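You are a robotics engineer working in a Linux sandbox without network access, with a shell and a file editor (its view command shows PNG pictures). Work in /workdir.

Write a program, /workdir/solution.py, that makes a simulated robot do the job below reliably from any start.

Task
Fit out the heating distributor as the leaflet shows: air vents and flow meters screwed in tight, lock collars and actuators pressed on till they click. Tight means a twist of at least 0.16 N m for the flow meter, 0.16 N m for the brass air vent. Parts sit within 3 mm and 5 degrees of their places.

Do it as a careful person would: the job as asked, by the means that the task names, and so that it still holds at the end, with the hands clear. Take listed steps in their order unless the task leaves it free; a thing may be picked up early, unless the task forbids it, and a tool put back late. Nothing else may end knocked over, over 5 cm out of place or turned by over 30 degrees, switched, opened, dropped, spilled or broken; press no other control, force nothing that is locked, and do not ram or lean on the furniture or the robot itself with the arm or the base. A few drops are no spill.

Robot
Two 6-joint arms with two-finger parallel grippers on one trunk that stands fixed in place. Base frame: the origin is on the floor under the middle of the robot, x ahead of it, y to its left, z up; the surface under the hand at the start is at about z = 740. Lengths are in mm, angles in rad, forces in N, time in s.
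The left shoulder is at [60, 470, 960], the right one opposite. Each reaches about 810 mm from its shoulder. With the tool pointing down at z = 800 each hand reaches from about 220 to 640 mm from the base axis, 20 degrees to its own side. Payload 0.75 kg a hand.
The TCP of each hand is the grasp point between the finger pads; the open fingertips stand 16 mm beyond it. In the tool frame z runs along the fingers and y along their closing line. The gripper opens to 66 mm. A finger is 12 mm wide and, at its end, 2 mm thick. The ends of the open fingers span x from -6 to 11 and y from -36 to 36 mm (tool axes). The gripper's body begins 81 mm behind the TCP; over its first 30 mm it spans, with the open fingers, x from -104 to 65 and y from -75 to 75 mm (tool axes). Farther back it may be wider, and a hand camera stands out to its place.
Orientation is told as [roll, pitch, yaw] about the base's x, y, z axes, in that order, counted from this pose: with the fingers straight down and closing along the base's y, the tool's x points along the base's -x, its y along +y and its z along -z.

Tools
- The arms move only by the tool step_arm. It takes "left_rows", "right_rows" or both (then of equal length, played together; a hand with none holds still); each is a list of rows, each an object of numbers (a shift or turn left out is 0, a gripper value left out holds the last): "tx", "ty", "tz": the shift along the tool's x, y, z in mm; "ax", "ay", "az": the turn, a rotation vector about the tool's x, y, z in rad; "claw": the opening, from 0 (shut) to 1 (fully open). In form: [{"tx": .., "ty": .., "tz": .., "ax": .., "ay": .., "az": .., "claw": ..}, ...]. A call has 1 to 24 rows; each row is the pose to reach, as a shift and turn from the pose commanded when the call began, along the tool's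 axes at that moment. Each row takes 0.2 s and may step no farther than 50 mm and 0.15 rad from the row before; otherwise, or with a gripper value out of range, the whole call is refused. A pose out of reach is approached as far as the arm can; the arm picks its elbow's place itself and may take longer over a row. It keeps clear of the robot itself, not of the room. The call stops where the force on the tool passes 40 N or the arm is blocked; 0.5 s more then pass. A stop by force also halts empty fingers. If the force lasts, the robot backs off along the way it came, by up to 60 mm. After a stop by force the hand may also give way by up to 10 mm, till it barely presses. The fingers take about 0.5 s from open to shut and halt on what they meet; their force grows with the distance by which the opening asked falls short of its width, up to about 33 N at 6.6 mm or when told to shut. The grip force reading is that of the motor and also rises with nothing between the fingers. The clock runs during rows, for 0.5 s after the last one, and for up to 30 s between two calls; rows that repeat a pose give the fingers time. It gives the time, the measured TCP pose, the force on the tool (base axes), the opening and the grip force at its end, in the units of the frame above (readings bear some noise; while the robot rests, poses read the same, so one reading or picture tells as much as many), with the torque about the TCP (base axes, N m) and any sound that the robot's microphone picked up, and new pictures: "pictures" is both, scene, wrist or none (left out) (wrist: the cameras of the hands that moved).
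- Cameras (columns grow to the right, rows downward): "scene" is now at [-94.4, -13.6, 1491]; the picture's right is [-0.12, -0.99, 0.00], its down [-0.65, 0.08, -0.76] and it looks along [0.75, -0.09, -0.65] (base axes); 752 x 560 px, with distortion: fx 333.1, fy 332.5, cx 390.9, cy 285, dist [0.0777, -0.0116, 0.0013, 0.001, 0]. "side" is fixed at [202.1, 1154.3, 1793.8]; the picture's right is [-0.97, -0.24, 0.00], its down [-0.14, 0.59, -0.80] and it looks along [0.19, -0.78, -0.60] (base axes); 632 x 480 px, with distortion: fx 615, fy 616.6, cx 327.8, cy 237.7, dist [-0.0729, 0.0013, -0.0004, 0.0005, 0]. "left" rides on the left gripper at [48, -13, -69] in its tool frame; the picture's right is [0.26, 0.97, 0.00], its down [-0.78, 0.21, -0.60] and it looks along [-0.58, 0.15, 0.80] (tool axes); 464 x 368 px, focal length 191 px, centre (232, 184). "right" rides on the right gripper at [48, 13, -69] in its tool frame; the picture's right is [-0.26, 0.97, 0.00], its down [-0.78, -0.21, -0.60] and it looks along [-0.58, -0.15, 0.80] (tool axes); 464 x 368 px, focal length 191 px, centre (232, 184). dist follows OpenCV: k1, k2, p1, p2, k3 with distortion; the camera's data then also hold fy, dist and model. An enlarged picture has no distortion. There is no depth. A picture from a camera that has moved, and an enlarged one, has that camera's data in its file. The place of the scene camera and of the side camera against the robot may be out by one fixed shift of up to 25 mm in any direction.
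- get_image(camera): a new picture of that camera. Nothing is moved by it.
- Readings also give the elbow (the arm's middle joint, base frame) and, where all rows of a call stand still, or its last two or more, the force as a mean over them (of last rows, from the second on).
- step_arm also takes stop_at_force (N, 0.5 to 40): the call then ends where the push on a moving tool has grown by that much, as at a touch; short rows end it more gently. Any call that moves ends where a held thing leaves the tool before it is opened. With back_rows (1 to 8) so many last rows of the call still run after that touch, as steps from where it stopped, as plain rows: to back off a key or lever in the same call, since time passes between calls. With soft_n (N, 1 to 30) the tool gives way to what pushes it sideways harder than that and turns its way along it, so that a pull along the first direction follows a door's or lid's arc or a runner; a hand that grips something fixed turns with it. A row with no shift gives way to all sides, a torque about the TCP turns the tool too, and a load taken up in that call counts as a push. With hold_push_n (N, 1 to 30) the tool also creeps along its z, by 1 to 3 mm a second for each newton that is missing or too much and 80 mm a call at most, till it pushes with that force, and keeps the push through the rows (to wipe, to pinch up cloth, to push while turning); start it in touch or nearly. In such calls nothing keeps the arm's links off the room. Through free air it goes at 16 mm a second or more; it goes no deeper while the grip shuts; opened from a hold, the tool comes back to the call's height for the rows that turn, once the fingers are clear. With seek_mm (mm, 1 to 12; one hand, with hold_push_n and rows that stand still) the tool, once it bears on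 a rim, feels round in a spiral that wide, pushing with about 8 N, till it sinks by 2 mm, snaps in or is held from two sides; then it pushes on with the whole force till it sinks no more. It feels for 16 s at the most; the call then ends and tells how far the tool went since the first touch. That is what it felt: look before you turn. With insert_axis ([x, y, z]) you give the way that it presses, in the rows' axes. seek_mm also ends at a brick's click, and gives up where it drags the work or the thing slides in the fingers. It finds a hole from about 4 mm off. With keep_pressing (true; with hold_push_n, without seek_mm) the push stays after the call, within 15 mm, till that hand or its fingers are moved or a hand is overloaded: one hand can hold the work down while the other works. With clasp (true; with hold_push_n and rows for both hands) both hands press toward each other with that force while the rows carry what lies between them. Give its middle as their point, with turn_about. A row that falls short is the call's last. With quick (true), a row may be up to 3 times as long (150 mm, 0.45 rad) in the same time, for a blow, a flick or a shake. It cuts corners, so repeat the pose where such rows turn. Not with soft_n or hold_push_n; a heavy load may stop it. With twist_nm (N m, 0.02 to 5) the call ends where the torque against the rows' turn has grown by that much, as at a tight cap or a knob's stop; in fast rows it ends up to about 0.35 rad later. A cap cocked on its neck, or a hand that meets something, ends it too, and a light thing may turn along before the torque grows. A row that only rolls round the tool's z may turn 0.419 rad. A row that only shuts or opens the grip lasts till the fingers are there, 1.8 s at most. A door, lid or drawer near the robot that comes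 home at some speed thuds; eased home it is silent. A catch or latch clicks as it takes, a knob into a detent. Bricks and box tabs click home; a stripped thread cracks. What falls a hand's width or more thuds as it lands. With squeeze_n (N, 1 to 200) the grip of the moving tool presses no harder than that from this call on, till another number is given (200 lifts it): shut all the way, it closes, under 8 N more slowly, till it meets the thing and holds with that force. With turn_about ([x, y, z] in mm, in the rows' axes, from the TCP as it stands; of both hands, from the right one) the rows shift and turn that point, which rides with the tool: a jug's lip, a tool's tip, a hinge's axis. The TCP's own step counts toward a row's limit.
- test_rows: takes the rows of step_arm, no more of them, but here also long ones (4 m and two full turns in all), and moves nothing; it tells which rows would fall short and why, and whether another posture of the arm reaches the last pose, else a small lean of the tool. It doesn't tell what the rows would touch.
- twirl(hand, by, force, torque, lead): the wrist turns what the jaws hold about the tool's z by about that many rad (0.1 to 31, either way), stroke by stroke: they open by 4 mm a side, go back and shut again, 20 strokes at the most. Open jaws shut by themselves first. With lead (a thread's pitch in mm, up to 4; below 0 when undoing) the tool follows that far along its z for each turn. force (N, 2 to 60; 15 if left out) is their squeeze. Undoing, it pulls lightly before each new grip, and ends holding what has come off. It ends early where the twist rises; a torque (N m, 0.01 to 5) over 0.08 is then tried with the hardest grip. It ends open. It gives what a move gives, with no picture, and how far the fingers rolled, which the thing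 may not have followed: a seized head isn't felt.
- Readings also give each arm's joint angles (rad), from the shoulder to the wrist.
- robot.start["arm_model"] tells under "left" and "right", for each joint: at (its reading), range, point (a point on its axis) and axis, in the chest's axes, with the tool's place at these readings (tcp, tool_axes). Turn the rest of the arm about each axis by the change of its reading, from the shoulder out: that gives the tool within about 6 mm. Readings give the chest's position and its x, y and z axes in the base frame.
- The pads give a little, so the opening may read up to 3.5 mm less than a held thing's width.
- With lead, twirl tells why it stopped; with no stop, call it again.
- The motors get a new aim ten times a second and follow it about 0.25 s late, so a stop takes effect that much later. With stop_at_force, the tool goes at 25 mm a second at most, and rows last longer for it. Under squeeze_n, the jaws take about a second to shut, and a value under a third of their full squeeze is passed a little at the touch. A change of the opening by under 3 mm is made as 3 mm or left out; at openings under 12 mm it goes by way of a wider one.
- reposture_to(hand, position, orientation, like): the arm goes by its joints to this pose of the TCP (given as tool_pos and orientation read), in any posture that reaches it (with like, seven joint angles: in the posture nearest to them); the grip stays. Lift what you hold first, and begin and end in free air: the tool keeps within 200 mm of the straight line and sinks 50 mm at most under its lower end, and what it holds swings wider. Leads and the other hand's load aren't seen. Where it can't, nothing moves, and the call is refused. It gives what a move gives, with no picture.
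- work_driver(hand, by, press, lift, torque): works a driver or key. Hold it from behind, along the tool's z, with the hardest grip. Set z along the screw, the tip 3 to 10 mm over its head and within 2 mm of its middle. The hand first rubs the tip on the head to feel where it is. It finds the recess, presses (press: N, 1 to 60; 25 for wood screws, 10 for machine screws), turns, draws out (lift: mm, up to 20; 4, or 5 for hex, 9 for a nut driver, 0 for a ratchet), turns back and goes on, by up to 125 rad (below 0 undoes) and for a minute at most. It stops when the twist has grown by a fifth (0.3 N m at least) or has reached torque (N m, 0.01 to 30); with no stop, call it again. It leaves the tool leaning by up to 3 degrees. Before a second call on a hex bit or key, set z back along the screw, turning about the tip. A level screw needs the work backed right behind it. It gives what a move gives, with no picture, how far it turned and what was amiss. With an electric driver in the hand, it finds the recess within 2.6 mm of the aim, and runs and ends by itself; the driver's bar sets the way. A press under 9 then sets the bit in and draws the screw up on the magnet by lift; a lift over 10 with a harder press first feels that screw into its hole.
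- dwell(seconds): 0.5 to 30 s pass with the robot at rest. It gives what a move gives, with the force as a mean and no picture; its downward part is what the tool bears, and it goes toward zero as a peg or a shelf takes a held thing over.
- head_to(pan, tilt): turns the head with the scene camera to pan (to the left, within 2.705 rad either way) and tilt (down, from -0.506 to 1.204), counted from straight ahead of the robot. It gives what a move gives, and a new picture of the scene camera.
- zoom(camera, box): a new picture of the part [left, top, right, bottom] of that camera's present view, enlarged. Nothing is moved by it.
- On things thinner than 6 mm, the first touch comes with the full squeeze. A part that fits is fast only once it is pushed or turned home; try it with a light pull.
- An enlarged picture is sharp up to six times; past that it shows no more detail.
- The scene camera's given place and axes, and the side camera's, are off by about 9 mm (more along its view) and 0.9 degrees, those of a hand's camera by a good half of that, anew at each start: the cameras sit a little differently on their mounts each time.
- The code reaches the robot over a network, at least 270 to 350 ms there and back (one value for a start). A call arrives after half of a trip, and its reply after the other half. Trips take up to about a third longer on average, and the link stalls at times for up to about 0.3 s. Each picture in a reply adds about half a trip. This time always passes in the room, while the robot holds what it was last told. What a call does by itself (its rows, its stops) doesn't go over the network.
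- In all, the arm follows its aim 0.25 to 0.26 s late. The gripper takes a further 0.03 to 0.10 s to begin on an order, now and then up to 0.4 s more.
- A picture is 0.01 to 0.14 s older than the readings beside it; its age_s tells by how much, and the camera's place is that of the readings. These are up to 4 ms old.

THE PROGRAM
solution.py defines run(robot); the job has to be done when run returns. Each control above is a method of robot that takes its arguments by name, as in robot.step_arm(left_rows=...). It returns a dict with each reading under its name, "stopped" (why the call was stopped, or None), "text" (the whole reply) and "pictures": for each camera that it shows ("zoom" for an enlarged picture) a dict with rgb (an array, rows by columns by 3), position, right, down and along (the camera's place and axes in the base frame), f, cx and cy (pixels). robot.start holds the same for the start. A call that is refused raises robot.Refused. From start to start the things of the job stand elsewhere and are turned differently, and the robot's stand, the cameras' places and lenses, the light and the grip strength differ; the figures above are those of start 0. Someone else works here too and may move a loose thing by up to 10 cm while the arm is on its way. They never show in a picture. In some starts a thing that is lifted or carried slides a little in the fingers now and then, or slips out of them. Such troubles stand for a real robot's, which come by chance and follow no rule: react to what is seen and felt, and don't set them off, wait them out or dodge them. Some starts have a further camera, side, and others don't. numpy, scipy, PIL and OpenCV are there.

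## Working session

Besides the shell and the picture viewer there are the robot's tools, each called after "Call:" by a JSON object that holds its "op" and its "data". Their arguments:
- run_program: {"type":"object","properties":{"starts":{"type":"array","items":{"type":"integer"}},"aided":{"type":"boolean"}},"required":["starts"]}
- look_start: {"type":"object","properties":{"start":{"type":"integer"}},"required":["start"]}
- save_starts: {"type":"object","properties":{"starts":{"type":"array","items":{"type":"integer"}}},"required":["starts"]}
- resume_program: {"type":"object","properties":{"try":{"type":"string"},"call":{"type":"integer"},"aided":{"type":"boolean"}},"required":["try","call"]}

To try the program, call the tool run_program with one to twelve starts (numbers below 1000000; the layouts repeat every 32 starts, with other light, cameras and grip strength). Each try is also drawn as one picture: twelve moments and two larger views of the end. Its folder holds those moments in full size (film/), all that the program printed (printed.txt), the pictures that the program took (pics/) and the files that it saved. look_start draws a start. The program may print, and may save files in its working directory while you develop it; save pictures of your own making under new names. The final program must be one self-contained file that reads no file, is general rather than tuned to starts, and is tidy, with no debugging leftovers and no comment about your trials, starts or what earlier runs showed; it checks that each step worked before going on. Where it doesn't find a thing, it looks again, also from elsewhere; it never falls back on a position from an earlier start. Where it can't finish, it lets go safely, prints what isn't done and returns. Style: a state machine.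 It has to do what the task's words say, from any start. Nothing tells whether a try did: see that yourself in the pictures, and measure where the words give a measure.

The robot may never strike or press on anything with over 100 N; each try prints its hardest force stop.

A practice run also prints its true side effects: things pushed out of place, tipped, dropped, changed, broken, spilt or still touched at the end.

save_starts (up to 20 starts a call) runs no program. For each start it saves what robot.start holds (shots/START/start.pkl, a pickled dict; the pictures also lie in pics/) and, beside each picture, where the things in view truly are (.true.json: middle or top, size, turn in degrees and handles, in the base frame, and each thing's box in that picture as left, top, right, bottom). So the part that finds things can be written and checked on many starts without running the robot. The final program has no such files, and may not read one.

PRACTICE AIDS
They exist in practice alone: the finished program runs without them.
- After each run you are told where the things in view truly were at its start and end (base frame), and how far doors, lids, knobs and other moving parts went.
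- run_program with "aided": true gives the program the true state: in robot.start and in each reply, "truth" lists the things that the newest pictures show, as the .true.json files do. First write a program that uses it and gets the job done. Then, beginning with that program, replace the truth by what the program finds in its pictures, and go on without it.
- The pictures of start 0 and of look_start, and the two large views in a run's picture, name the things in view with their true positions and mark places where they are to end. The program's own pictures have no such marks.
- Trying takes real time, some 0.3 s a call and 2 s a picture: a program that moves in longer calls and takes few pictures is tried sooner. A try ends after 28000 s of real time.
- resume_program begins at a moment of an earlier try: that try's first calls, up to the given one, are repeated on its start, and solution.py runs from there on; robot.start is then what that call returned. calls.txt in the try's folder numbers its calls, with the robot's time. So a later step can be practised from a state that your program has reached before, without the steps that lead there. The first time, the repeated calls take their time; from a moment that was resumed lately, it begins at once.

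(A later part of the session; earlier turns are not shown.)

```bash
cd /workdir/dev && cat p7_arm.py
```

```text
# ---------------------------------------------------------------------------
# An arm: where its hand truly is, and moves that allow for its friction
# ---------------------------------------------------------------------------

OPEN = 66.0
TOUCH = 11.0   # N upward on the tool: more than the joints' friction shows
SLACK = np.array([0.0017, 0.021, 0.0055, 0.003, 0.003, 0.004])   # half the dead band of each joint
PLAY = np.array([0.0008, 0.004, 0.002, 0.002, 0.002, 0.002])     # less than this is not worth turning a joint back for
SAG = np.array([0, 0.009, 0, 0, 0, 0])                           # of the joints, once a stop has reset the command
STIFFNESS = np.array([900, 200, 900, 110, 110, 110]) * 1000.0    # N mm / rad
ROW_KEYS = ("tx", "ty", "tz", "ax", "ay", "az")


class Arm:
    """A Kalman filter keeps the arm's errors: a nudge of its shoulder, its joints' offsets, a nudge of its camera."""

    def __init__(self, robot, hand):
        self.robot, self.hand = robot, hand
        self.read(robot.dwell(seconds=0.5))
        self.view = self.picture()
        self.nominal_mount = inv(self.reading) @ self.view.given
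        self.errors = np.zeros(18)
        self.doubt = np.diag(np.r_[18, 18, 3, 0.005, 0.005, 0.02, 0.015, 0.015, 0.015, 0.05, 0.05, 0.03,
                                   4, 4, 6, 0.007, 0.007, 0.007] ** 2)
        self.seen_at, self.command = self.joints, self.reading
        self.sag, self.way = np.zeros(6), np.zeros(6)
        self.held, self.hold = None, None   # the part in the fingers, and the tool's pose in that part's frame
        self.clicks = 0

    def read(self, reply):
        axes = Rotation.from_euler("xyz", reply[f"{self.hand}_orientation"]).as_matrix() @ DOWN
        self.reading = frame(reply[f"{self.hand}_tool_pos"], axes)
        self.joints = inverse(self.hand, self.reading)
        self.width, self.push = reply[f"{self.hand}_grip_width"], reply[f"{self.hand}_ft_force"][2]
        return reply

    # --- where things are ---

    def tool(self, joints=None, errors=None):
        """Where the tool truly is at these joint readings."""
        joints, errors = self.joints if joints is None else joints, self.errors if errors is None else errors
        return nudge(np.eye(4), errors[:6], SHOULDER[self.hand]) @ forward(self.hand, joints + errors[6:12])[0]

    def mount(self, errors=None):
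        return nudge(self.nominal_mount, (self.errors if errors is None else errors)[12:])

    def camera(self, errors=None):
        return self.tool(errors=errors) @ self.mount(errors)

    def joints_for(self, pose):
        """The joint readings at which the tool truly has this pose, or comes nearest to it."""
        return inverse(self.hand, inv(nudge(np.eye(4), self.errors[:6], SHOULDER[self.hand])) @ pose, 0.22) - self.errors[6:12]

    def part_pose(self):
        return self.tool() @ inv(self.hold)

    def balls(self, joints, opening, laden=False):
        """Centres and radii of balls that fill out the arm, for each of many joint readings."""
        finger = FINGER_SKIN + SIDEWAYS * opening / 2
        points = np.r_[finger, finger * (1, -1, 1), PALM_SKIN, CAMERA_SKIN * (1, -SIDE[self.hand], 1)]
        if laden and self.held:
            points = np.r_[points, apply(inv(self.hold), self.held.kind.skin)]
        base = nudge(np.eye(4), self.errors[:6], SHOULDER[self.hand])
        tool, hinges, _ = forward(self.hand, joints + self.errors[6:12])
        chain = hinges[0], hinges[2], hinges[4], tool[:, :3, 3] - 125 * tool[:, :3, 2]
        links = np.concatenate([np.linspace(a, b, count, axis=1) for a, b, count in zip(chain, chain[1:], (16, 16, 5))], 1)
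        return (apply(base, np.concatenate([apply(tool, points), links], 1)),
                np.r_[np.zeros(len(points)), np.full(links.shape[1], LINK_RADIUS)])

    # --- seeing ---

    def picture(self):
        return Picture(self.robot.get_image(camera=self.hand)["pictures"][self.hand])

    def close_up(self, point, half_width):
        return enlarged(self.robot, self.hand, self.view, apply(inv(self.camera()), point), half_width)

    def fingers(self):
        """The fingers as a body in the camera's frame."""
        return finger_solids(self.width), inv(self.mount())

    def in_the_way(self):
        """The fingers and what they hold, as bodies in the camera's frame."""
        return [self.fingers()] + ([(self.held.solids, inv(self.hold @ self.mount()))] if self.held else [])

    def learn(self, picture, solids, predict, centre, others, least):
        """Fits a model whose pose in the camera's frame is predict(errors), and updates the errors by it."""
        def linearised(errors):
            pose = predict(errors)

            def miss(other):
                return np.r_[apply(other, centre) - apply(pose, centre), gap(pose, other)[3:]]

            return pose, miss, np.array([miss(predict(errors + step)) * 1e4 for step in np.eye(18) * 1e-4]).T

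        self.doubt[6:12, 6:12] += np.eye(6) * 0.002 ** 2 * min(1.0, norm(self.joints - self.seen_at))
        self.seen_at = self.joints
        floor = spread_of(0.3, 0.1)
        pose, _, slope = linearised(self.errors)
        prior = slope @ self.doubt @ slope.T + floor
        pivot = apply(pose, centre)
        if np.sqrt(np.trace(prior[:3, :3])) > 3:
            found = search([picture], solids, pose, pivot, 1.5 * prior, others, tries=3000)
        else:
            found = fit([picture], solids, pose, pivot, 9 * prior, others)
        if found.score < least or found.count < 40:
            return False
        noise, errors = floor + np.linalg.inv(found.information + 0.01 * np.linalg.inv(prior)), self.errors
        for _ in range(3):
            _, miss, slope = linearised(errors)
            gain = self.doubt @ slope.T @ np.linalg.inv(slope @ self.doubt @ slope.T + noise)
            errors = self.errors + gain @ (miss(found.pose) + slope @ (errors - self.errors))
        self.errors, self.doubt = errors, self.doubt - gain @ slope @ self.doubt
        return True

    def take_bearings(self, world, picture=None):
        """Corrects the arm's errors by a look at the distributor and at its own fingers."""
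        picture, to_distributor = picture or self.picture(), inv(world.distributor)
        fitted = [seat.part for seat in world.seats if seat.done]
        solids = DISTRIBUTOR + [solid.moved(to_distributor @ part.pose) for part in fitted for solid in part.solids]
        others = [(part.solids, inv(self.camera()) @ part.pose) for part in world.loose + world.mounted() if part not in fitted]
        seen = self.learn(picture, solids, lambda errors: inv(self.camera(errors)) @ world.distributor, UP * 60,
                          self.in_the_way() + others, 0.2)
        if not self.held:
            self.learn(picture, self.fingers()[0], lambda errors: inv(self.mount(errors)), np.zeros(3), [], 0.4)
        return seen

    def find(self, world, part, shift, picture=None):
        """The pose at which this hand's camera sees a part, within about `shift` (x, y, z) of its known one."""
        picture, camera = picture or self.picture(), self.camera()
        pose = inv(camera) @ part.pose
        others = self.in_the_way() + world.bodies(camera, [other for other in world.loose + world.mounted() if other is not part])
        found = search([picture], part.solids, pose, apply(pose, UP * part.kind.grip), spread_of(shift, 0.3, camera[:3, :3].T),
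                       others, tries=600)
        return camera @ found.pose if found.score > 0.23 and found.count > 15 else None

    def grips(self, kind):
        return abs(self.width + 1.5 - kind.width) < 4

    def check_hold(self, world):
        """Looks how the part sits in the fingers, between which it may have slid and turned."""
        kind, mount = self.held.kind, inv(self.mount())
        if not self.grips(kind):
            raise Setback(f"the {kind.name} is not between the fingers")
        picture = self.close_up(apply(self.part_pose(), UP * kind.height * 0.45), 25 + 0.6 * kind.height)
        others, best = [self.fingers()] + world.bodies(self.camera()), None
        for shift, turn in ((1.5, 1), (4, 5), (8, 15)):
            prior = spread_of((shift, 0.5, shift), (0.6, turn, 0.6), mount[:3, :3])
            found = search([picture], self.held.solids, mount @ inv(self.hold), apply(mount, TIP), prior, others, int(400 * shift), 2)
            best = found if best is None or found.score > 1.15 * best.score else best
            if turn > 1 and best.score > 0.3:
                break
        if best.score < 0.2:
            raise Setback(f"the {kind.name} is not to be made out between the fingers")
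        self.hold = inv(best.pose) @ mount

    # --- moving ---

    def send(self, aims, opening=None, **options):
        """Commands these poses as they are, with rows in between where a step is too long. Tells why it stopped."""
        poses = [self.command]
        for goal in aims:
            origin, step = poses[-1], gap(poses[-1], goal)
            count = int(max(norm(step[:3]) / 48, norm(step[3:]) / 0.145)) + 1
            poses += [nudge(origin, step * (k + 1) / count) for k in range(count)]
        for first in range(1, len(poses), 24):
            steps = [inv(self.command) @ pose for pose in poses[first:first + 24]]
            rows = [dict(zip(ROW_KEYS, np.r_[step[:3, 3], rotvec(step[:3, :3])].tolist())) for step in steps]
            if opening is not None:
                rows[0]["claw"] = min(1.0, opening / OPEN)
            reply = self.read(self.robot.step_arm(**{f"{self.hand}_rows": rows}, **options))
            self.clicks += any(word in str(reply.get("heard")) for word in ("snap", "click"))
            self.command = poses[first:first + 24][-1]
            if reply["stopped"]:
                self.command, self.sag = self.reading, SAG.copy()
                return reply["stopped"]
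        return None

    def follow(self, path, opening=None, **options):
        """Goes through a list of joint readings, leading each joint by its dead band. Tells why it stopped."""
        aims, reached = [], self.joints
        for goal in path:
            self.way = np.where(abs(goal - reached) > PLAY, np.sign(goal - reached), self.way)
            reached = np.where(np.sign(goal - reached) == self.way, goal, reached)
            aims.append(forward(self.hand, reached - self.sag + self.way * SLACK)[0])
        return self.send(aims, opening, **options)

    def bear(self, path, force=0.0, opening=None):
        """Follows a path along which the hand may touch something, pushing down with about this force."""
        stopped = self.follow(path + self.yielding(force), opening)
        if stopped:
            raise Setback(f"the {self.hand} arm was stopped: {stopped}")

    def go(self, path, opening=None):
        """Follows a path through free air; the lag at its end shows how much the arm sags."""
        self.bear(path, opening=opening)
        if self.push < TOUCH:
            sag = self.joints - inverse(self.hand, self.command) + self.way * SLACK
            self.sag += (sag - self.sag) * (0.7, 0.9, 0.7, 0.7, 0.7, 0.7)
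        elif self.tool()[2, 3] > self.tool(path[-1])[2, 3] + 6:
            self.relax()
            raise Setback(f"the {self.hand} hand has met something")

    def relax(self, opening=None):
        """Stops pushing, and stays where it is."""
        self.way = np.zeros(6)
        self.bear(np.array([self.joints] * 2), opening=opening)

    def yielding(self, force):
        """By how much the joints have to be led for the fingertips to push down with this force."""
        return jacobian(self.hand, self.joints)[2] * -force / STIFFNESS

    def line(self, origin, goal, stride=25.0):
        """The joint readings along a straight line of the tool."""
        step = gap(origin, goal)
        count = int(max(norm(step[:3]) / stride, norm(step[3:]) / 0.12)) + 1
        return self.joints_for(np.array([nudge(origin, step * (k + 1) / count) for k in range(count)]))

    def slide(self, goal, stride=25.0):
        self.go(self.line(self.tool(), goal, stride))

    def settle(self, goal):
        """Goes to a pose, and again while it misses it by more than the joints' friction explains."""
        for _ in range(3):
            self.slide(goal)
            miss = gap(self.tool(), goal)
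            if norm(miss[:2]) < 2 and abs(miss[2]) < 4:
                return

    def rise(self, height, stride=25.0):
        goal = raised(self.tool(), height)
        for _ in range(3):
            self.slide(goal, stride)
            if self.tool()[2, 3] > goal[2, 3] - 6:
                return

    def claw(self, opening):
        self.send([self.command] * 2, opening)

    def route(self, goal, height):
        """Straight up to a height, across by a line in the joints, and straight down to the goal."""
        origin = self.tool()
        start, end = (raised(pose, max(0, height - pose[2, 3])) for pose in (origin, goal))
        up, across = self.line(origin, start, 30), self.joints_for(end)
        count = int(abs((across - up[-1]) * (3, 3, 2, 1, 1, 1)).max() / 0.14) + 1
        return up, np.linspace(up[-1], across, count + 1)[1:], self.line(end, goal, 30)

    def travel(self, world, goal, opening=None):
        """Goes to a pose by the lowest way that keeps well clear of everything, and sets the fingers there."""
        obstacles = world.obstacles()
        ends = obstacles.clearance(*self.balls(np.array([self.joints, self.joints_for(goal)]), self.width, laden=True), 28).min()
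        options = []
        for height in np.arange(min(self.tool()[2, 3], goal[2, 3]), 1200, 25):
            up, across, down = self.route(goal, height)
            crossing, climbing = (obstacles.clearance(*self.balls(path, self.width, laden=True), 28).min()
                                  for path in (np.r_[up[-1:], across], np.r_[up, down]))
            options.append((crossing + 5 * min(0, climbing - min(ends, 8)), np.r_[up, across, down]))
            if options[-1][0] > 27:
                break
        self.go(max(options, key=lambda option: option[0])[1])
        self.go(self.line(self.tool(), goal), opening)

    def resting_pose(self):
        return frame((300, SIDE[self.hand] * 560, 1070), aim(0, 0))

    def wake(self):
        """Goes up and aside, out of the scene camera's view, and sets the commanded pose to a known one."""
        goal = self.resting_pose()
        self.go(np.concatenate(self.route(goal, 1100)), OPEN)
        orientation = Rotation.from_matrix(goal[:3, :3] @ DOWN).as_euler("xyz")
        self.read(self.robot.reposture_to(hand=self.hand, position=goal[:3, 3].tolist(), orientation=orientation.tolist()))
        self.command, self.sag = goal, np.zeros(6)

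    def park(self, world):
        if norm(gap(self.tool(), self.resting_pose())[:3]) > 60:
            self.travel(world, self.resting_pose())
```

```bash
cd /workdir/dev && cat p0_base.py p1_solid.py p2_vision.py
```

```text
import copy
import itertools
from dataclasses import dataclass, replace
from enum import Enum, auto

import cv2
import numpy as np
from scipy.ndimage import maximum_filter, minimum_filter1d
from scipy.spatial import ConvexHull
from scipy.spatial.transform import Rotation

# ---------------------------------------------------------------------------
# Poses: 4 x 4 matrices, or arrays of them; mm and rad
# ---------------------------------------------------------------------------

SIDEWAYS, UP = np.eye(3)[1:]


def norm(vectors):
    return np.linalg.norm(vectors, axis=-1)


def unit(vectors):
    return vectors / np.maximum(norm(vectors), 1e-9)[..., None]


def rot(vectors):
    vectors = np.array(vectors, float)
    return Rotation.from_rotvec(vectors.reshape(-1, 3)).as_matrix().reshape(*vectors.shape, 3)


def about(axis, angles):
    return rot(np.multiply.outer(angles, axis))


def rotvec(matrix):
    return Rotation.from_matrix(matrix).as_rotvec()


def frame(position=(0, 0, 0), axes=np.eye(3)):
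    pose = np.zeros(np.broadcast_shapes(np.shape(position)[:-1], axes.shape[:-2]) + (4, 4))
    pose[..., :3, :3], pose[..., :3, 3], pose[..., 3, 3] = axes, position, 1
    return pose


def inv(pose):
    return frame(-pose[:3, :3].T @ pose[:3, 3], pose[:3, :3].T)


def apply(pose, points):
    """Points carried by a pose; a list of points gives one list for each of many poses."""
    shift = pose[..., :3, 3] if pose.ndim == 2 else pose[..., None, :3, 3]
    return np.asarray(points, float) @ np.swapaxes(pose[..., :3, :3], -1, -2) + shift


def nudge(pose, step, pivot=None):
    """The pose shifted by step[:3] and turned by step[3:] about the pivot (its origin by default)."""
    pivot = pose[:3, 3] if pivot is None else pivot
    turn = rot(step[3:])
    return frame(pivot + step[:3] + turn @ (pose[:3, 3] - pivot), turn @ pose[:3, :3])


def gap(pose, goal):
    """The step that nudges pose onto goal."""
    return np.r_[goal[:3, 3] - pose[:3, 3], rotvec(goal[:3, :3] @ pose[:3, :3].T)]


def raised(pose, height):
    return frame(UP * height) @ pose


def bearing(vectors):
    return np.arctan2(vectors[..., 1], vectors[..., 0])


# ---------------------------------------------------------------------------
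# Solids: every thing is modelled as a list of convex pieces
# ---------------------------------------------------------------------------

# How a material looks: darkness, yellowness, redness.
LOOKS = {
    "unknown": (0, 0.05, 0), "steel": (0, 0, 0), "white": (-0.1, 0, 0), "glass": (0, 0.05, 0.05),
    "brass": (0, 0.65, 0.15), "wood": (0, 0.45, 0.25), "red": (0.2, 0.55, 1.1), "blue": (0.1, -0.8, -0.35),
    "grey": (0.7, 0, 0), "black": (1.0, 0, 0), "hole": (1.2, 0.4, 0.15),
}


class Solid:
    """The convex hull of some points. Its edges count with `weight` in a fit (0: it only hides things).

    `seams` are the heights of level edges that do not show.
    """

    def __init__(self, points, material, weight=1.0, seams=()):
        hull = ConvexHull(points)
        self.points = hull.points[hull.vertices]
        self.look, self.weight = np.array(LOOKS[material], float), weight
        self.planes = np.unique(hull.equations.round(6), axis=0)
        self.centre = (self.points.min(0) + self.points.max(0)) / 2
        self.radius = norm(self.points - self.centre).max()
        face, corner = np.nonzero(hull.neighbors > np.arange(len(hull.neighbors))[:, None])
        normals = hull.equations[np.c_[face, hull.neighbors[face, corner]], :3]
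        ends = hull.points[hull.simplices[face[:, None], (corner[:, None] + [1, 2]) % 3]]
        bend = (normals[:, 0] * normals[:, 1]).sum(1)
        real = (bend < 0.9999) & ~(np.isin(ends[:, 0, 2], seams) & (ends[:, 0, 2] == ends[:, 1, 2]))
        self.ends, self.normals, self.sharp = ends[real], normals[real], bend[real] < 0.85

    def moved(self, pose):
        other, normals = copy.copy(self), self.planes[:, :3] @ pose[:3, :3].T
        other.points, other.centre, other.ends = (apply(pose, points) for points in (self.points, self.centre, self.ends))
        other.planes, other.normals = np.c_[normals, self.planes[:, 3] - normals @ pose[:3, 3]], self.normals @ pose[:3, :3].T
        return other

    def entry(self, eye, rays):
        """How far each unit ray from the eye runs before it enters the solid (inf where it misses)."""
        distance = np.full(len(rays), np.inf)
        offset = self.centre - eye
        near = np.flatnonzero(offset @ offset - (rays @ offset) ** 2 < self.radius ** 2)
        slope = rays[near] @ self.planes[:, :3].T
        cross = -(self.planes[:, :3] @ eye + self.planes[:, 3]) / np.where(slope == 0, 1e-12, slope)
        enter = np.where(slope < 0, cross, -np.inf).max(1)
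        leave = np.where(slope >= 0, cross, np.inf).min(1)
        distance[near] = np.where((enter < leave) & (enter > 0), enter, np.inf)
        return distance

    def outline(self, eye):
        """The edges that can show from the eye: the contour and the sharp creases."""
        facing = (self.normals * (eye - self.ends[:, :1])).sum(2) > 0
        return self.ends[(facing[:, 0] != facing[:, 1]) | (self.sharp & facing.any(1))]


def turned(profile, at=(0, 0, 0), sides=36, phase=0.0):
    """The points of a body of revolution about z; the profile is a list of (radius, height)."""
    angles = phase + np.arange(sides) * 2 * np.pi / sides
    return np.array([(r * np.cos(a), r * np.sin(a), h) for r, h in profile for a in angles]) + at


def rod(radius, low, high, at=(0, 0, 0), **options):
    return turned([(radius, low), (radius, high)], at, **options)


def box(xs, ys, zs):
    return np.array(list(itertools.product(xs, ys, zs)), float)


def along_y(points, x, z):
    """Lays points that were built along z down along y."""
    return points[:, [0, 2, 1]] + (x, 0, z)


def rounded(half_width, half_height, corner, low, high):
    """A bar along z with rounded long edges."""
    angles = np.arange(7) * np.pi / 12
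    return np.array([(sx * (half_width - corner + corner * np.cos(a)), sy * (half_height - corner + corner * np.sin(a)), h)
                     for sx in (-1, 1) for sy in (-1, 1) for a in angles for h in (low, high)])


def skin(corners, spacing):
    """Points spread over the edges and faces of a convex hull."""
    hull = ConvexHull(corners)
    shares = np.array([(a, b, 40 - a - b) for a in range(41) for b in range(41 - a)]) / 40
    shares = shares[np.argsort((shares > 0).sum(1), kind="stable")]
    points = np.einsum("sc,fcx->sfx", shares, hull.points[hull.simplices]).reshape(-1, 3)
    return points[np.unique((points / spacing).round(), axis=0, return_index=True)[1]]


# ---------------------------------------------------------------------------
# Vision: fitting the edges of a model to a picture
# ---------------------------------------------------------------------------

def sample(image, pixels):
    """The image's colours at pixel positions of any shape."""
    flat = pixels.reshape(-1, 2).astype(np.float32)
    padded = np.resize(flat, (len(flat) // 1000 + 1, 1000, 2))
    values = cv2.remap(image, padded, None, cv2.INTER_LINEAR, borderMode=cv2.BORDER_REPLICATE)
    return values.reshape(-1, 3)[:len(flat)].reshape(*pixels.shape[:-1], 3)


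def look_of(rgb):
    """Darkness, yellowness and redness, as in LOOKS."""
    red, green, blue = np.moveaxis(rgb, -1, 0)
    level = (red + green + blue) / 3 + 12
    return np.stack([-np.log(level / 160), ((red + green) / 2 - blue) / level, (red - green) / level], -1)


class Picture:
    """A picture without distortion, and the camera's pose as the robot gives it."""

    def __init__(self, data):
        self.focal = np.array([data["f"], data.get("fy", data["f"])], float)
        self.centre = np.array([data["cx"], data["cy"]], float) - 0.5
        rgb = np.asarray(data["rgb"])
        if data.get("dist") is not None:
            matrix = np.r_[np.c_[np.diag(self.focal), self.centre], [UP]]
            rgb = cv2.undistort(rgb, matrix, np.array(data["dist"], float))
        self.rgb = rgb.astype(np.float32)
        self.smooth = cv2.GaussianBlur(self.rgb, (0, 0), 0.7)
        self.size = np.array(rgb.shape[1::-1])
        axes = np.array([data["right"], data["down"], data["along"]], float).T
        self.given = frame(data["position"], Rotation.from_matrix(axes).as_matrix())
        self.blurred, self.hidden = {}, np.zeros(rgb.shape[:2], np.uint8)

    def hide(self, bodies):
        """Leaves out of account what these bodies (solids, pose in the camera's frame) cover."""
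        for solids, pose in bodies:
            for points in (apply(pose, solid.points) for solid in solids):
                if points[:, 2].min() > 5:
                    cv2.fillConvexPoly(self.hidden, cv2.convexHull(self.project(points).round().astype(np.int32)), 1)
        self.hidden = cv2.dilate(self.hidden, np.ones((5, 5), np.uint8))

    def looks(self, pixels, blur):
        if blur not in self.blurred:
            self.blurred[blur] = cv2.GaussianBlur(look_of(self.rgb), (0, 0), blur)
        return sample(self.blurred[blur], pixels)

    def project(self, points):
        return points[..., :2] / np.maximum(points[..., 2:], 1.0) * self.focal + self.centre

    def rays(self, pixels):
        flat = (pixels - self.centre) / self.focal
        return unit(np.concatenate([flat, np.ones_like(flat[..., :1])], -1))

    def shows(self, pixels, border=3):
        inside = np.clip(pixels, border, self.size - 1 - border)
        return (inside == pixels).all(-1) & (self.hidden[inside[..., 1].astype(int), inside[..., 0].astype(int)] == 0)


def enlarged(robot, camera, view, point, half_width):
    """A new, enlarged picture of the part of a camera's view that reaches so far (mm) round a point in its frame."""
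    half = view.size * np.clip(half_width * view.focal[0] / point[2] / view.size[0], 1 / 12, 1 / 2)
    middle = np.clip(view.project(point), half, view.size - half)
    return Picture(robot.zoom(camera=camera, box=np.r_[middle - half, middle + half].tolist())["pictures"]["zoom"])


def cast(bodies, rays):
    """Distance to, and look of, what each ray meets first; bodies are (solids, pose in the camera's frame)."""
    distance, look = np.full(len(rays), np.inf), np.tile(LOOKS["unknown"], (len(rays), 1))
    for solids, pose in bodies:
        eye, local = inv(pose)[:3, 3], rays @ pose[:3, :3]
        for solid in solids:
            entry = solid.entry(eye, local)
            nearer = entry < distance
            distance[nearer], look[nearer] = entry[nearer], solid.look
    return distance, look


class Edges:
    """Points on the visible edges of some solids, with the change of look expected across each."""

    def __init__(self, picture, solids, pose, others=(), spacing=5.0, whole=False):
        self.picture = picture
        eye = inv(pose)[:3, 3]
        outlines = [(solid.outline(eye), solid.weight) for solid in solids if solid.weight]
        ends = np.concatenate([outline for outline, _ in outlines])
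        weight = np.concatenate([np.full(len(outline), w) for outline, w in outlines])
        seen = apply(pose, ends)
        length = np.minimum(norm(np.diff(picture.project(seen), axis=1))[:, 0], 1500) * (seen[..., 2].max(1) > 20)
        total = np.cumsum(length)
        marks = np.arange(spacing / 2, total[-1], spacing)
        edge = np.searchsorted(total, marks)
        span = ends[edge, 1] - ends[edge, 0]
        points = ends[edge, 1] - span * ((total[edge] - marks) / length[edge])[:, None]
        seen = apply(pose, points)
        keep = (whole | picture.shows(picture.project(seen))) & (seen[:, 2] > 20)
        self.points, self.tangents, self.weight = points[keep], unit(span[keep]), weight[edge][keep]
        pixels, normals, seen = self.place(pose)
        distance, look = cast([(solids, pose), *others], picture.rays(np.r_[pixels + 0.7 * normals, pixels - 0.7 * normals]))
        distance, look = distance.reshape(2, -1), look.reshape(2, -1, 3)
        slack = 1.0 + 4.0 * norm(seen) / picture.focal[0]
        keep = (distance.min(0) > norm(seen) - 3 * slack) & (distance.max(0) > norm(seen) - slack)
        self.points, self.tangents, self.weight = self.points[keep], self.tangents[keep], self.weight[keep]
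        change = (look[0] - look[1])[keep]
        self.plain = norm(change) < 0.25
        self.change = unit(change)
        self.weight = self.weight * np.where(self.plain, 0.5 * (look[0, keep, 0] < 0.5), 1.0)

    def place(self, pose):
        """Pixels, edge normals in the picture, and points in the camera's frame."""
        seen = apply(pose, self.points)
        pixels = self.picture.project(seen)
        along = unit(self.picture.project(seen + 0.05 * self.tangents @ pose[:3, :3].T) - pixels)
        return pixels, along[:, ::-1] * (-1, 1), seen

    def agreement(self, step):
        """From 0 to 1: how well a step in look (samples by anything by 3) is the expected one."""
        signed = (step * self.change[:, None]).sum(-1)
        return np.clip(np.where(self.plain[:, None], norm(step) * 2.5, signed * 3.0), 0, 1)

    def scores(self, points, normals, blur):
        """The mean agreement for each of many placings (samples by placings by 3) of these edges."""
        pixels, across = self.picture.project(points), 1.2 * blur * normals
        step = self.picture.looks(pixels + across, blur) - self.picture.looks(pixels - across, blur)
        weight = self.weight * np.where(self.plain, 0.3, 1.0)
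        return weight @ (self.agreement(step) * self.picture.shows(pixels, 0)) / max(weight.sum(), 1e-9)

    def probe(self, pose, reach):
        """Finds the picture's edges across each sample: their offsets (px) and how well each agrees."""
        self.pixels, self.normals, _ = self.place(pose)
        steps = np.arange(-reach - 2, reach + 2.1, 0.5)
        line = self.pixels[:, None] + steps[:, None] * self.normals[:, None]
        side = self.normals[:, None, ::-1] * (-1.5, 1.5)
        colours = sum(sample(self.picture.smooth, line + k * side) for k in (-1, 0, 1)) / 3
        slope = norm(colours[:, 2:] - colours[:, :-2])
        before, here, after = slope[:, 2:-4], slope[:, 3:-3], slope[:, 4:-2]
        peak = (here > before) & (here >= after) & (here > 3)
        self.offsets = steps[4:-4] + peak * 0.25 * (after - before) / np.maximum(2 * here - before - after, 1e-6)
        looks = look_of(colours)
        sharpness = here / (here + 0.25 * slope.max(1, keepdims=True) + 3)
        self.quality = peak * sharpness * self.agreement(looks[:, 8:] - looks[:, :-8])

    def residuals(self, pose, spread):
        """For each sample: the offset to its likeliest edge (px), and how much that edge is believed."""
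        moved = ((self.picture.project(apply(pose, self.points)) - self.pixels) * self.normals).sum(1)
        offsets = self.offsets - moved[:, None]
        belief = self.quality * np.exp(-0.5 * (offsets / spread) ** 2)
        best = np.arange(len(belief)), belief.argmax(1)
        return offsets[best], belief[best]

    def jacobian(self, pose, pivot):
        """The samples' motion across their edges (px) for a nudge of the pose about the pivot."""
        seen = apply(pose, self.points)
        pull = self.normals * self.picture.focal / seen[:, 2:]
        pull = np.c_[pull, -(pull * seen[:, :2]).sum(1) / seen[:, 2]]
        return np.c_[pull, np.cross(seen - pivot, pull)]


@dataclass
class Fit:
    pose: np.ndarray          # of the model, in the camera's frame
    score: float              # share of the model's edges that the pictures bear out
    count: int                # edge samples in view
    information: np.ndarray   # what the pictures tell about a nudge about the pivot


def fit(pictures, solids, pose, pivot, prior, others=(), reach=8.0, start=None):
    """Fits a model to pictures taken from one place.

    The pose, and the pivot about which the covariance `prior` of its nudge holds, are in the camera's frame.
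    `reach` is how far (px of the first picture) its edges may lie from where the start puts them.
    """
    stiffness = np.linalg.inv(prior)
    held, current = apply(inv(pose), pivot), pose if start is None else start
    for spreads in (np.geomspace(reach / 2, 1.5, 7), np.geomspace(2.0, 1.0, 4), (1.0, 0.8, 0.8)):
        views = [Edges(picture, solids, current, others) for picture in pictures]
        views = [view for view in views if len(view.points) > 5]
        if not views:
            return Fit(pose, 0.0, 0, np.zeros((6, 6)))
        zooms = [np.sqrt(view.picture.focal[0] / pictures[0].focal[0]) for view in views]
        for view, zoom in zip(views, zooms):
            view.probe(current, np.ceil(2 * spreads[0] * zoom) + 1)
        for spread in spreads:
            centre = apply(current, held)
            information, pull, support = np.zeros((6, 6)), np.zeros(6), 0.0
            for view, zoom in zip(views, zooms):
                offset, belief = view.residuals(current, spread * zoom)
                rows = view.jacobian(current, centre)
                weighted = rows.T * (view.weight * belief / (spread * zoom) ** 2)
                information, pull = information + weighted @ rows, pull + weighted @ offset
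                support += view.weight @ belief
            drift = np.r_[centre - pivot, gap(pose, current)[3:]]
            current = nudge(current, np.linalg.solve(information + stiffness, pull - stiffness @ drift), centre)
    return Fit(current, support / sum(view.weight.sum() for view in views),
               sum(len(view.points) for view in views), information)


def search(pictures, solids, pose, pivot, prior, others=(), tries=1500, keep=4):
    """Like fit, for a pose that may be far off: tries many nudges drawn from the prior first."""
    edges = Edges(pictures[0], solids, pose, others)
    edges = Edges(pictures[0], solids, pose, others, spacing=max(3.0, len(edges.points) / 50))
    if len(edges.points) < 10:
        return Fit(pose, 0.0, 0, np.zeros((6, 6)))
    random = np.random.default_rng(0)
    _, normals, seen = edges.place(pose)
    root, stiffness = np.linalg.cholesky(prior), np.linalg.inv(prior)
    steps = np.zeros((1, 6))
    for scale, blur in ((1.2, 4.0), (0.4, 3.0), (0.15, 2.0)):
        steps = np.r_[steps, np.resize(steps, (tries, 6)) + scale * random.normal(size=(tries, 6)) @ root.T]
        points = np.einsum("kij,nj->nki", Rotation.from_rotvec(steps[:, 3:]).as_matrix(), seen - pivot)
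        points += pivot + steps[:, :3]
        merit = edges.scores(points, normals[:, None], blur) - 0.002 * ((steps @ stiffness) * steps).sum(1)
        order = np.argsort(-merit)[:300]
        pixels, chosen = pictures[0].project(points[:, order]), []
        for k in range(len(order)):
            if len(chosen) < 20 and all(norm(pixels[:, k] - pixels[:, j]).mean() > 1.5 * blur for j in chosen):
                chosen.append(k)
        steps = steps[order[chosen]]
    starts = [pose] + [nudge(pose, step, pivot) for step in steps[:keep]]
    fits = [fit(pictures, solids, pose, pivot, prior, others, start=start) for start in starts]
    return max(fits, key=lambda found: found.score * min(1.0, found.count / max(f.count for f in fits) + 0.2))


def scan(picture, solids, poses, blur):
    """How well the picture bears out each of many poses (in the camera's frame) in which a model looks alike."""
    middle = poses[norm(poses[:, :3, 3] - poses[:, :3, 3].mean(0)).argmin()]
    edges = Edges(picture, solids, middle, spacing=3 * blur, whole=True)
    scores = []
    for some in np.array_split(poses, len(poses) // 3000 + 1):
        points = apply(some, edges.points).swapaxes(0, 1)
        ahead = apply(some, edges.points + 0.05 * edges.tangents).swapaxes(0, 1)
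        along = unit(picture.project(ahead) - picture.project(points))
        scores.append(edges.scores(points, along[..., ::-1] * (-1, 1), blur))
    return np.concatenate(scores)


def spread_of(shift, turn, axes=np.eye(3)):
    """A covariance of nudges from deviations along (mm) and about (degrees) the given axes."""
    both = np.kron(np.eye(2), axes)
    return both @ np.diag(np.r_[np.ones(3) * shift, np.radians(np.ones(3) * turn)] ** 2) @ both.T
```

```bash
cd /workdir/dev && cat p3_kin.py p4_model.py p5_world.py p6_survey.py
```

```text
# ---------------------------------------------------------------------------
# The arms' kinematics
# ---------------------------------------------------------------------------

SIDE = {"left": 1, "right": -1}
SHOULDER = {hand: np.array([60.0, 470.0 * side, 960.0]) for hand, side in SIDE.items()}
UPPER_ARM, FOREARM, TOOL_LENGTH = 305.85, 300.0, 199.7
DOWN = np.diag([-1.0, 1.0, -1.0])


def aim(heading, tilt):
    """Tool axes with the fingers leaning `tilt` from straight down toward `heading`, closing level."""
    return about(UP, heading) @ about(-SIDEWAYS, tilt) @ DOWN


def forward(hand, joints):
    """The tool's pose, and a point on and the direction of each joint's axis.

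    The joints are: turn of the base, dip of the upper arm, bend of the elbow, forearm roll, wrist bend, tool roll.
    """
    pose, points, axes = frame(SHOULDER[hand]), [], []
    for k, (axis, link) in enumerate(zip((2, 1, 1, 0, 1, 0), (0, UPPER_ARM, FOREARM, 0, 0, TOOL_LENGTH))):
        points.append(pose[..., :3, 3])
        axes.append(pose[..., :3, axis])
        pose = pose @ frame(axes=about(np.eye(3)[axis], joints[..., k])) @ frame((link, 0, 0))
    return pose @ frame(axes=about(SIDEWAYS, np.pi / 2)), points, axes


def jacobian(hand, joints):
    """The tool's nudge for a unit turn of each joint, as columns."""
    pose, points, axes = forward(hand, joints)
    return np.c_[np.cross(axes, pose[:3, 3] - points), axes].T


def inverse(hand, pose, least_bend=0.0):
    """The joints (elbow up, wrist bent down) for a pose; the arm is stretched toward one out of reach."""
    wrist = pose[..., :3, 3] - TOOL_LENGTH * pose[..., :3, 2] - SHOULDER[hand]
    bend = np.arccos(np.clip((norm(wrist) ** 2 - UPPER_ARM ** 2 - FOREARM ** 2) / (2 * UPPER_ARM * FOREARM), -1, 1))
    bend = np.maximum(bend, least_bend)
    dip = (-np.arctan2(wrist[..., 2], norm(wrist[..., :2]))
           - np.arctan2(FOREARM * np.sin(bend), UPPER_ARM + FOREARM * np.cos(bend)))
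    rest = about(SIDEWAYS, -dip - bend) @ about(UP, -bearing(wrist)) @ pose[..., :3, :3] @ about(SIDEWAYS, -np.pi / 2)
    return np.stack([bearing(wrist), dip, bend, np.arctan2(rest[..., 1, 0], -rest[..., 2, 0]),
                     np.arccos(np.clip(rest[..., 0, 0], -1, 1)), np.arctan2(rest[..., 0, 1], rest[..., 0, 2])], -1)


# ---------------------------------------------------------------------------
# Models: the distributor, the parts, their block, the leaflet and the gripper
# ---------------------------------------------------------------------------

TABLE = 740.0
PORT_TOP, VALVE_TOP = 80.7, 83.0


def distributor_solids():
    """The bare distributor. Its origin is on the table; x points to the blue bar and y to the caps."""
    solids, middle = [], 52.2
    for x, colour in ((-50, "red"), (50, "blue")):
        solids += [Solid(along_y(rounded(16.3, 15.5, 4, -143, 102), x, middle), "brass"),
                   Solid(along_y(turned([(16.85, 121), (16.85, 134.7), (15.5, 137.9), (12.4, 139.2)]), x, middle), colour),
                   Solid(along_y(rod(21, 104.7, 121, sides=6), x, middle), "brass"),
                   Solid(along_y(rod(15, -153.7, -145, sides=6), x, middle), "brass"),
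                   Solid(rod(13.45, 67.7, PORT_TOP, (x, -121.7, 0)), "brass"),
                   Solid(rod(8.9, PORT_TOP, PORT_TOP + 0.05, (x, -121.7, 0)), "hole")]
        for y in (87.9, -90.9):
            solids += [Solid(along_y(rounded(16.8, 16, 4.5, y - 5.5, y + 5.5), x, middle), "steel"),
                       Solid(box((x - 14.2, x + 14.2), (y - 11.6, y + 11.6), (2, 35.7)), "steel", 0.3)]
        for y in (55, 0, -55):
            solids.append(Solid(rod(12.2, 12.9, 24.9, (x, y, 0)), "brass"))
            if colour == "red":
                solids += [Solid(rod(13.1, 67.7, PORT_TOP, (x, y, 0)), "brass"),
                           Solid(rod(10.6, PORT_TOP, PORT_TOP + 0.05, (x, y, 0)), "hole")]
            else:
                solids.append(Solid(turned([(15.05, 67.7), (15.05, VALVE_TOP - 2), (13.05, VALVE_TOP)], (x, y, 0)), "steel"))
    return solids + [Solid(box((-97.2, 97.2), (y - 11.5, y + 11.5), (0, 2)), "steel") for y in (87.9, -90.9)]


@dataclass(eq=False)
class Kind:
    """A kind of part. Its origin is the middle of its foot."""
    name: str
    solids: list
    height: float
    cap: float            # its radius at the very top
    width: float          # where it is gripped
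    grip: float           # height of the fingertips on it
    home: float           # height of its foot over the table once it is fitted
    rest: float           # how far above its home it rests before it is fastened
    mouth: float          # how far above its home it has to be in line with its seat
    sleeve: float = 0     # how far its seat reaches into it before that
    straddle: float = 0   # the opening with which the fingertips press it on; 0 if it is screwed in

    def __post_init__(self):
        self.bulk = [solid.points for solid in self.solids] + [rod(self.cap, 0, self.height)]
        self.skin = skin(np.concatenate(self.bulk), 8)
        self.hole = [Solid(rod(self.solids[0].points[:, 0].max() + 1, 11, 11.05), "hole")]


VENT = Kind("air vent", [Solid(turned([(7, 0), (7.95, 1.2), (7.95, 11.3)]), "brass"), Solid(rod(11, 11.3, 19.3, sides=12), "brass", 0),
                         Solid(turned([(13, 19.3), (15.8, 22.45), (15.8, 54)]), "brass", seams=[54]),
                         Solid(turned([(16.5, 54), (16.5, 60.2), (5, 63.8)]), "brass", seams=[54, 63.8])],
            height=72, cap=12, width=33, grip=38, home=71, rest=5, mouth=10)
METER = Kind("flow meter", [Solid(turned([(9, 0), (10, 1), (10, 11)]), "brass"), Solid(rod(12.9, 11, 29.8), "black"),
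                            Solid(rod(12.6, 29.8, 29.85), "grey", 0), Solid(turned([(6.9, 29.8), (6.9, 69), (3.5, 74)]), "glass", 0.5),
                            *(Solid(rod(7.05, z, z + 0.6, sides=24), "black", 0.5) for z in range(37, 62, 6))],
             height=74, cap=7, width=26, grip=17, home=70.5, rest=7, mouth=10.5)
COLLAR = Kind("lock collar", [Solid(turned([(17.35, -0.3), (17.75, 22.6), (16.15, 26.1)]), "red"), Solid(rod(7.5, 26.1, 26.15), "hole")],
              height=26, cap=16, width=35, grip=11, home=77, rest=5, mouth=46, sleeve=22, straddle=22)
ACTUATOR = Kind("actuator", [Solid(rod(19.4, 0, 11), "grey"), Solid(turned([(21.5, 11), (21.5, 47.9), (19.55, 52.1)]), "white"),
                             Solid(rod(10.75, 52.1, 55), "blue")],
                height=55, cap=11, width=43, grip=30, home=70, rest=1.5, mouth=13, straddle=13)

# The seats on the distributor, in the leaflet's order.
SEATS = ([(VENT, (x, -121.7)) for x in (50, -50)] + [(METER, (-50, y)) for y in (-55, 0, 55)]
         + [(COLLAR, (-50, y)) for y in (-55, 0, 55)] + [(ACTUATOR, (50, y)) for y in (55, 0, -55)])

DISTRIBUTOR = distributor_solids()
BLOCK = [Solid(box((-62, 62), (-90, 90), (0, 22)), "wood")]
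BLOCK_HOLES = [(VENT, (34, y, 11)) for y in (-35, 35)] + [(METER, (-34, y, 11)) for y in (-60, 0, 60)]
LEAFLET = [Solid(np.r_[box((-96.5, -92), (-210, 210), (0,)), box((48, 52), (-210, 210), (265,))], "white"),
           Solid(box((-92, 90), (-210, 210), (0, 2)), "white", 0.5),
           *(Solid([(x, y + side, z) for x, z in ((-92, 2), (76, 2), (27, 220)) for side in (-1.5, 1.5)], "white", 0.5)
             for y in (-127, 127))]
LEAFLET_BULK = [box((x, 96), (-212, 212), (0, (x + 118) * 1.82)) for x in np.linspace(-100, 29, 7)]

CHEST = [Solid(box((-20, 158), (-620, 620), (890, 912)), "black")]
TIP = np.array([6.0, 0.0, 14.0])   # the point between the fingertips, in the tool's frame, that goes on a part's axis


def finger_pieces(opening, side, tip_end=16):
    tip, middle, knee, root = (box(xs, side * (opening / 2 + np.array(ys)), (z,)) for xs, ys, z in (
        ((-2, 8), (0.2, 1.85), tip_end), ((-19.6, 18.2), (5, 23.3), -34), ((-29, 31), (6.8, 28), -56), ((-21, 22), (7.3, 28), -80)))
    return np.r_[tip, middle], np.r_[middle, knee, root]


def finger_solids(opening):
    """Both fingers, in the tool's frame."""
    return [Solid(piece, "black", weight) for side in (-1, 1) for piece, weight in zip(finger_pieces(opening, side), (1, 0))]


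FINGER_SKIN = np.concatenate([skin(piece, 6) for piece in finger_pieces(0, 1, tip_end=9)])
PALM_SKIN = np.r_[skin(box((-21, 21), (-75, 75), (-108, -78)), 9), skin(box((-35, 35), (-50, 50), (-108, -82)), 9),
                  skin(box((-104, -35), (-22, 22), (-150, -85)), 12)]
CAMERA_SKIN = np.r_[skin(box((44, 65), (4, 25), (-88, -68)), 6), skin(box((35, 60), (4, 25), (-108, -88)), 9)]
LINK_RADIUS = 36.0


# ---------------------------------------------------------------------------
# The world: what stands where, and how much room there is around it
# ---------------------------------------------------------------------------

class Setback(Exception):
    """A step did not work out."""


@dataclass(eq=False)
class Part:
    kind: Kind
    pose: np.ndarray
    sunk: bool = False   # its threaded stub is out of sight in a hole
    misses: int = 0      # how often a hand has looked for it in vain

    @property
    def solids(self):
        return self.kind.solids[self.sunk:]

    @property
    def foot(self):
        return self.pose[:3, 3]


@dataclass(eq=False)
class Place:
    """A seat on the distributor, or a place where a part only waits."""
    kind: Kind
    rest: np.ndarray           # where the part's foot comes to rest
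    mouth: float               # how far above that it first meets something
    home: np.ndarray = None    # where its foot is once it is fastened
    part: Part = None
    done: bool = False
    setbacks: int = 0


class Obstacles:
    """Convex things as upright prisms, each a rectangle with rounded corners that reaches down to the table."""

    def __init__(self, hulls):
        self.prisms = []
        for points in hulls:
            plan, top = points[:, :2].astype(np.float32), points[:, 2].max()
            middle, radius = cv2.minEnclosingCircle(plan)
            centre, size, angle = cv2.minAreaRect(plan)
            if np.pi * radius ** 2 < np.prod(size):
                self.prisms.append((np.array(middle), np.eye(2), np.zeros(2), radius, top))
            else:
                self.prisms.append((np.array(centre), about(UP, np.radians(angle))[:2, :2], np.array(size) / 2, 0.0, top))

    def clearance(self, points, radii, enough):
        """The least distance, up to `enough`, for each of many sets of balls."""
        low = points[..., 2] - radii
        least = np.minimum(low.min(1) - TABLE, enough)
        owner, ball = np.nonzero(low < max(prism[-1] for prism in self.prisms) + enough)
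        order = np.argsort(low[owner, ball])
        owner, ball = owner[order], ball[order]
        low, points, radii = low[owner, ball], points[owner, ball], radii[ball]
        for centre, axes, half, radius, top in self.prisms:
            count, span = np.searchsorted(low, top + enough), norm(half) + radius + enough
            near = np.flatnonzero(abs(points[:count, 1] - centre[1]) < span + radii[:count])
            beyond = abs((points[near, :2] - centre) @ axes) - half
            aside = norm(np.maximum(beyond, 0)) + np.minimum(beyond.max(1), 0) - radius
            above = points[near, 2] - top
            distance = np.hypot(np.maximum(aside, 0), np.maximum(above, 0)) + np.minimum(np.maximum(aside, above), 0)
            np.minimum.at(least, owner[near], distance - radii[near])
        return least


class World:
    def __init__(self, distributor):
        self.distributor, self.leaflet, self.block = distributor, None, None
        self.loose, self.seats = [], []
        for kind, (x, y) in SEATS:
            home = apply(distributor, (x, y, kind.home))
            self.seats.append(Place(kind, home + UP * kind.rest, kind.mouth - kind.rest, home))

    def mounted(self):
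        return [seat.part for seat in self.seats if seat.part]

    def missing(self, kind):
        """How many parts of a kind are not accounted for."""
        return sum(seat.kind is kind for seat in self.seats) - sum(part.kind is kind for part in self.loose + self.mounted())

    def bodies(self, camera, parts=None):
        """The furniture and these parts (all, by default) as solids with their poses in the camera's frame."""
        things = [(DISTRIBUTOR, self.distributor), (LEAFLET, self.leaflet), (BLOCK, self.block)]
        things += [(part.solids, part.pose) for part in (self.loose + self.mounted() if parts is None else parts)]
        return [(solids, inv(camera) @ pose) for solids, pose in things if pose is not None]

    def obstacles(self, site=None, without=()):
        """What the arms keep clear of, but for some parts and what stands on the upright line through a site."""
        hulls = [apply(pose, solid.points) for solids, pose in self.bodies(np.eye(4), []) if solids is not LEAFLET for solid in solids]
        for part in self.loose + self.mounted():
            if part not in without:
                hulls += [apply(part.pose, points) for points in part.kind.bulk]
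        if site is not None:
            hulls = [points for points in hulls if norm(points.mean(0)[:2] - site[:2]) > 5]
        return Obstacles(hulls + [apply(self.leaflet, points) for points in LEAFLET_BULK if self.leaflet is not None])


# ---------------------------------------------------------------------------
# Finding things on the table
# ---------------------------------------------------------------------------

def grid(xs, ys, step, height=TABLE):
    return np.stack(np.meshgrid(np.arange(*xs, step), np.arange(*ys, step), [height], indexing="ij"), -1)[:, :, 0]


def level(pose):
    return frame((*pose[:2, 3], TABLE), about(UP, bearing(pose[:3, 0])))


def locate(picture, camera, solids, spots, turns, doubt, keep):
    """The best fit of a thing that stands on one of the spots, turned by one of the angles (degrees)."""
    spots = spots.reshape(-1, 3)
    spots = spots[picture.shows(picture.project(apply(inv(camera), spots)))]
    peaks = []
    for turn in np.radians(turns):
        poses = inv(camera) @ frame(spots, about(UP, turn))
        scores = scan(picture, solids, poses, 3.0)
        other = np.where(norm(spots - spots[scores.argmax()]) > 20, scores, 0)
        peaks += [(scores.max(), poses[scores.argmax()]), (other.max(), poses[other.argmax()])]
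    prior = spread_of(*doubt, camera[:3, :3].T)
    return max((search([picture], solids, pose, pose[:3, 3], prior, tries=500, keep=2)
                for _, pose in sorted(peaks, key=lambda peak: -peak[0])[:keep]), key=lambda found: found.score)


def spot_parts(picture, camera, kind, step):
    """The parts of a kind that stand on the table in a picture, each with how well it is borne out."""
    spots = grid((230, 900), (-660, 660), step)
    seen = apply(inv(camera), spots + UP * kind.height)
    shown = picture.shows(picture.project(seen)) & (seen[..., 2] > 50) & (norm(seen) < 2.5 * picture.focal[0])
    if not shown.any():
        return []
    scores = np.zeros(shown.shape)
    poses = frame(spots[shown], about(UP, bearing(spots[shown] - camera[:3, 3])))
    scores[shown] = scan(picture, kind.solids, inv(camera) @ poses, 2.0)
    peaks = (scores == maximum_filter(scores, 9)) & (scores > 0.25)
    finds = []
    for spot in spots[peaks][np.argsort(-scores[peaks])[:6]]:
        pose = inv(camera) @ frame(spot)
        found = fit([picture], kind.solids, pose, pose[:3, 3], spread_of((4, 4, 1), 0.3, camera[:3, :3].T), reach=5)
        if found.score > 0.38 and found.count > 25:
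            finds.append((found.score, Part(kind, frame((*(camera @ found.pose)[:2, 3], TABLE)))))
    return finds


def admit(world, finds):
    """Adds the likeliest finds to the loose parts, as far as parts are missing."""
    for _, part in sorted(finds, key=lambda find: -find[0]):
        if world.missing(part.kind) > 0 and all(norm(part.foot - other.foot) > 25 for other in world.loose):
            world.loose.append(part)


class Head:
    """The scene camera. The distributor, standing level on the table, tells where it truly is."""

    def __init__(self, robot):
        self.robot, self.view, self.camera = robot, None, None

    def zoom(self, point, half_width):
        return enlarged(self.robot, "scene", self.view, apply(inv(self.camera), point), half_width)

    def find_distributor(self, pan):
        self.view = Picture(self.robot.head_to(pan=pan, tilt=0.85)["pictures"]["scene"])
        self.camera, doubt = self.view.given, ((10, 10, 20), (1, 1, 4))
        wide = self.zoom(about(UP, pan) @ (560, 0, 850), 560)
        found = locate(wide, self.camera, DISTRIBUTOR, grid((380, 740), (-260, 260), 10), range(0, 360, 10), doubt, 3)
        close = self.zoom(apply(self.camera @ found.pose, UP * 50), 210)
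        found = fit([close], DISTRIBUTOR, found.pose, found.pose[:3, 3], spread_of(*doubt, self.camera[:3, :3].T))
        if found.score < 0.3:
            return None
        world = World(level(self.camera @ found.pose))
        self.camera = world.distributor @ inv(found.pose)
        return world

    def cleared(self, world, point, half_width):
        """An enlarged picture without the robot's chest and the fixed things."""
        picture = self.zoom(point, half_width)
        fixed = [body for body in world.bodies(self.camera, world.mounted()) if body[0] is not BLOCK]
        picture.hide(fixed + [(CHEST, inv(picture.given))])
        return picture

    def find_leaflet(self, world):
        """It stands on the far side of the blue bar and faces the distributor."""
        world.leaflet = None
        picture = self.cleared(world, apply(world.distributor, (100, 0, 110)), 560)
        turns = np.degrees(bearing(world.distributor[:3, 0])) + np.arange(-40, 41, 4)
        spots = apply(world.distributor, grid((180, 360), (-250, 250), 7, 0))
        found = locate(picture, self.camera, LEAFLET, spots, turns, ((6, 6, 1.5), (0.2, 0.2, 3)), 8)
        if found.score > 0.26:
            world.leaflet = level(self.camera @ found.pose)

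    def find_block(self, world, pictures):
        doubt, fits = ((6, 6, 1.5), (0.2, 0.2, 3)), []
        if world.block is not None:
            pose, prior = inv(self.camera) @ world.block, spread_of(*doubt, self.camera[:3, :3].T)
            fits = [fit([picture], BLOCK, pose, pose[:3, 3], prior) for picture in pictures]
        if not any(found.score > 0.35 and found.count > 80 for found in fits):
            spots = grid((280, 820), (-580, 580), 8)
            fits = [locate(picture, self.camera, BLOCK, spots, range(0, 180, 8), doubt, 3) for picture in pictures]
        found = max(fits, key=lambda found: found.score * (found.count > 80))
        world.block = level(self.camera @ found.pose) if found.score > 0.3 else None

    def in_block(self, world, pictures):
        """The parts that stand in the block's holes. The block is turned the way that fits better."""
        def evidence(solids, pose, others):
            pose, prior = inv(self.camera) @ pose, spread_of((1.5, 1.5, 1), 0.3, self.camera[:3, :3].T)
            fits = [fit([picture], solids, pose, pose[:3, 3], prior, others, reach=4) for picture in pictures]
            return max(fits, key=lambda found: found.count).score

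        readings = []
        for block in (world.block, world.block @ frame(axes=about(UP, np.pi))):
            parts = [Part(kind, frame(apply(block, foot)), sunk=True) for kind, foot in BLOCK_HOLES]
            wood = [(BLOCK, inv(self.camera) @ block)]
            scores = np.array([(evidence(part.solids, part.pose, wood), evidence(part.kind.hole, part.pose, wood)) for part in parts])
            finds = [(filled, part) for part, (filled, empty) in zip(parts, scores) if filled > max(0.15, 0.6 * empty)]
            readings.append((scores.max(1).sum(), block, finds))
        _, world.block, finds = max(readings, key=lambda reading: reading[0])
        return finds

    def find_parts(self, world):
        """Finds the loose parts anew. One that this camera cannot see is taken to be where it was."""
        pictures = [self.cleared(world, (550, side * 275, 770), 340) for side in (1, -1)]
        world.loose = [part for part in world.loose if not any(
            picture.shows(picture.project(apply(inv(self.camera), part.foot + UP * part.kind.height / 2))) for picture in pictures)]
        self.find_block(world, pictures)
        if world.block is not None:
            admit(world, self.in_block(world, pictures))
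        for kind in (COLLAR, ACTUATOR):
            if world.missing(kind):
                admit(world, [find for picture in pictures for find in spot_parts(picture, self.camera, kind, 3)])
```

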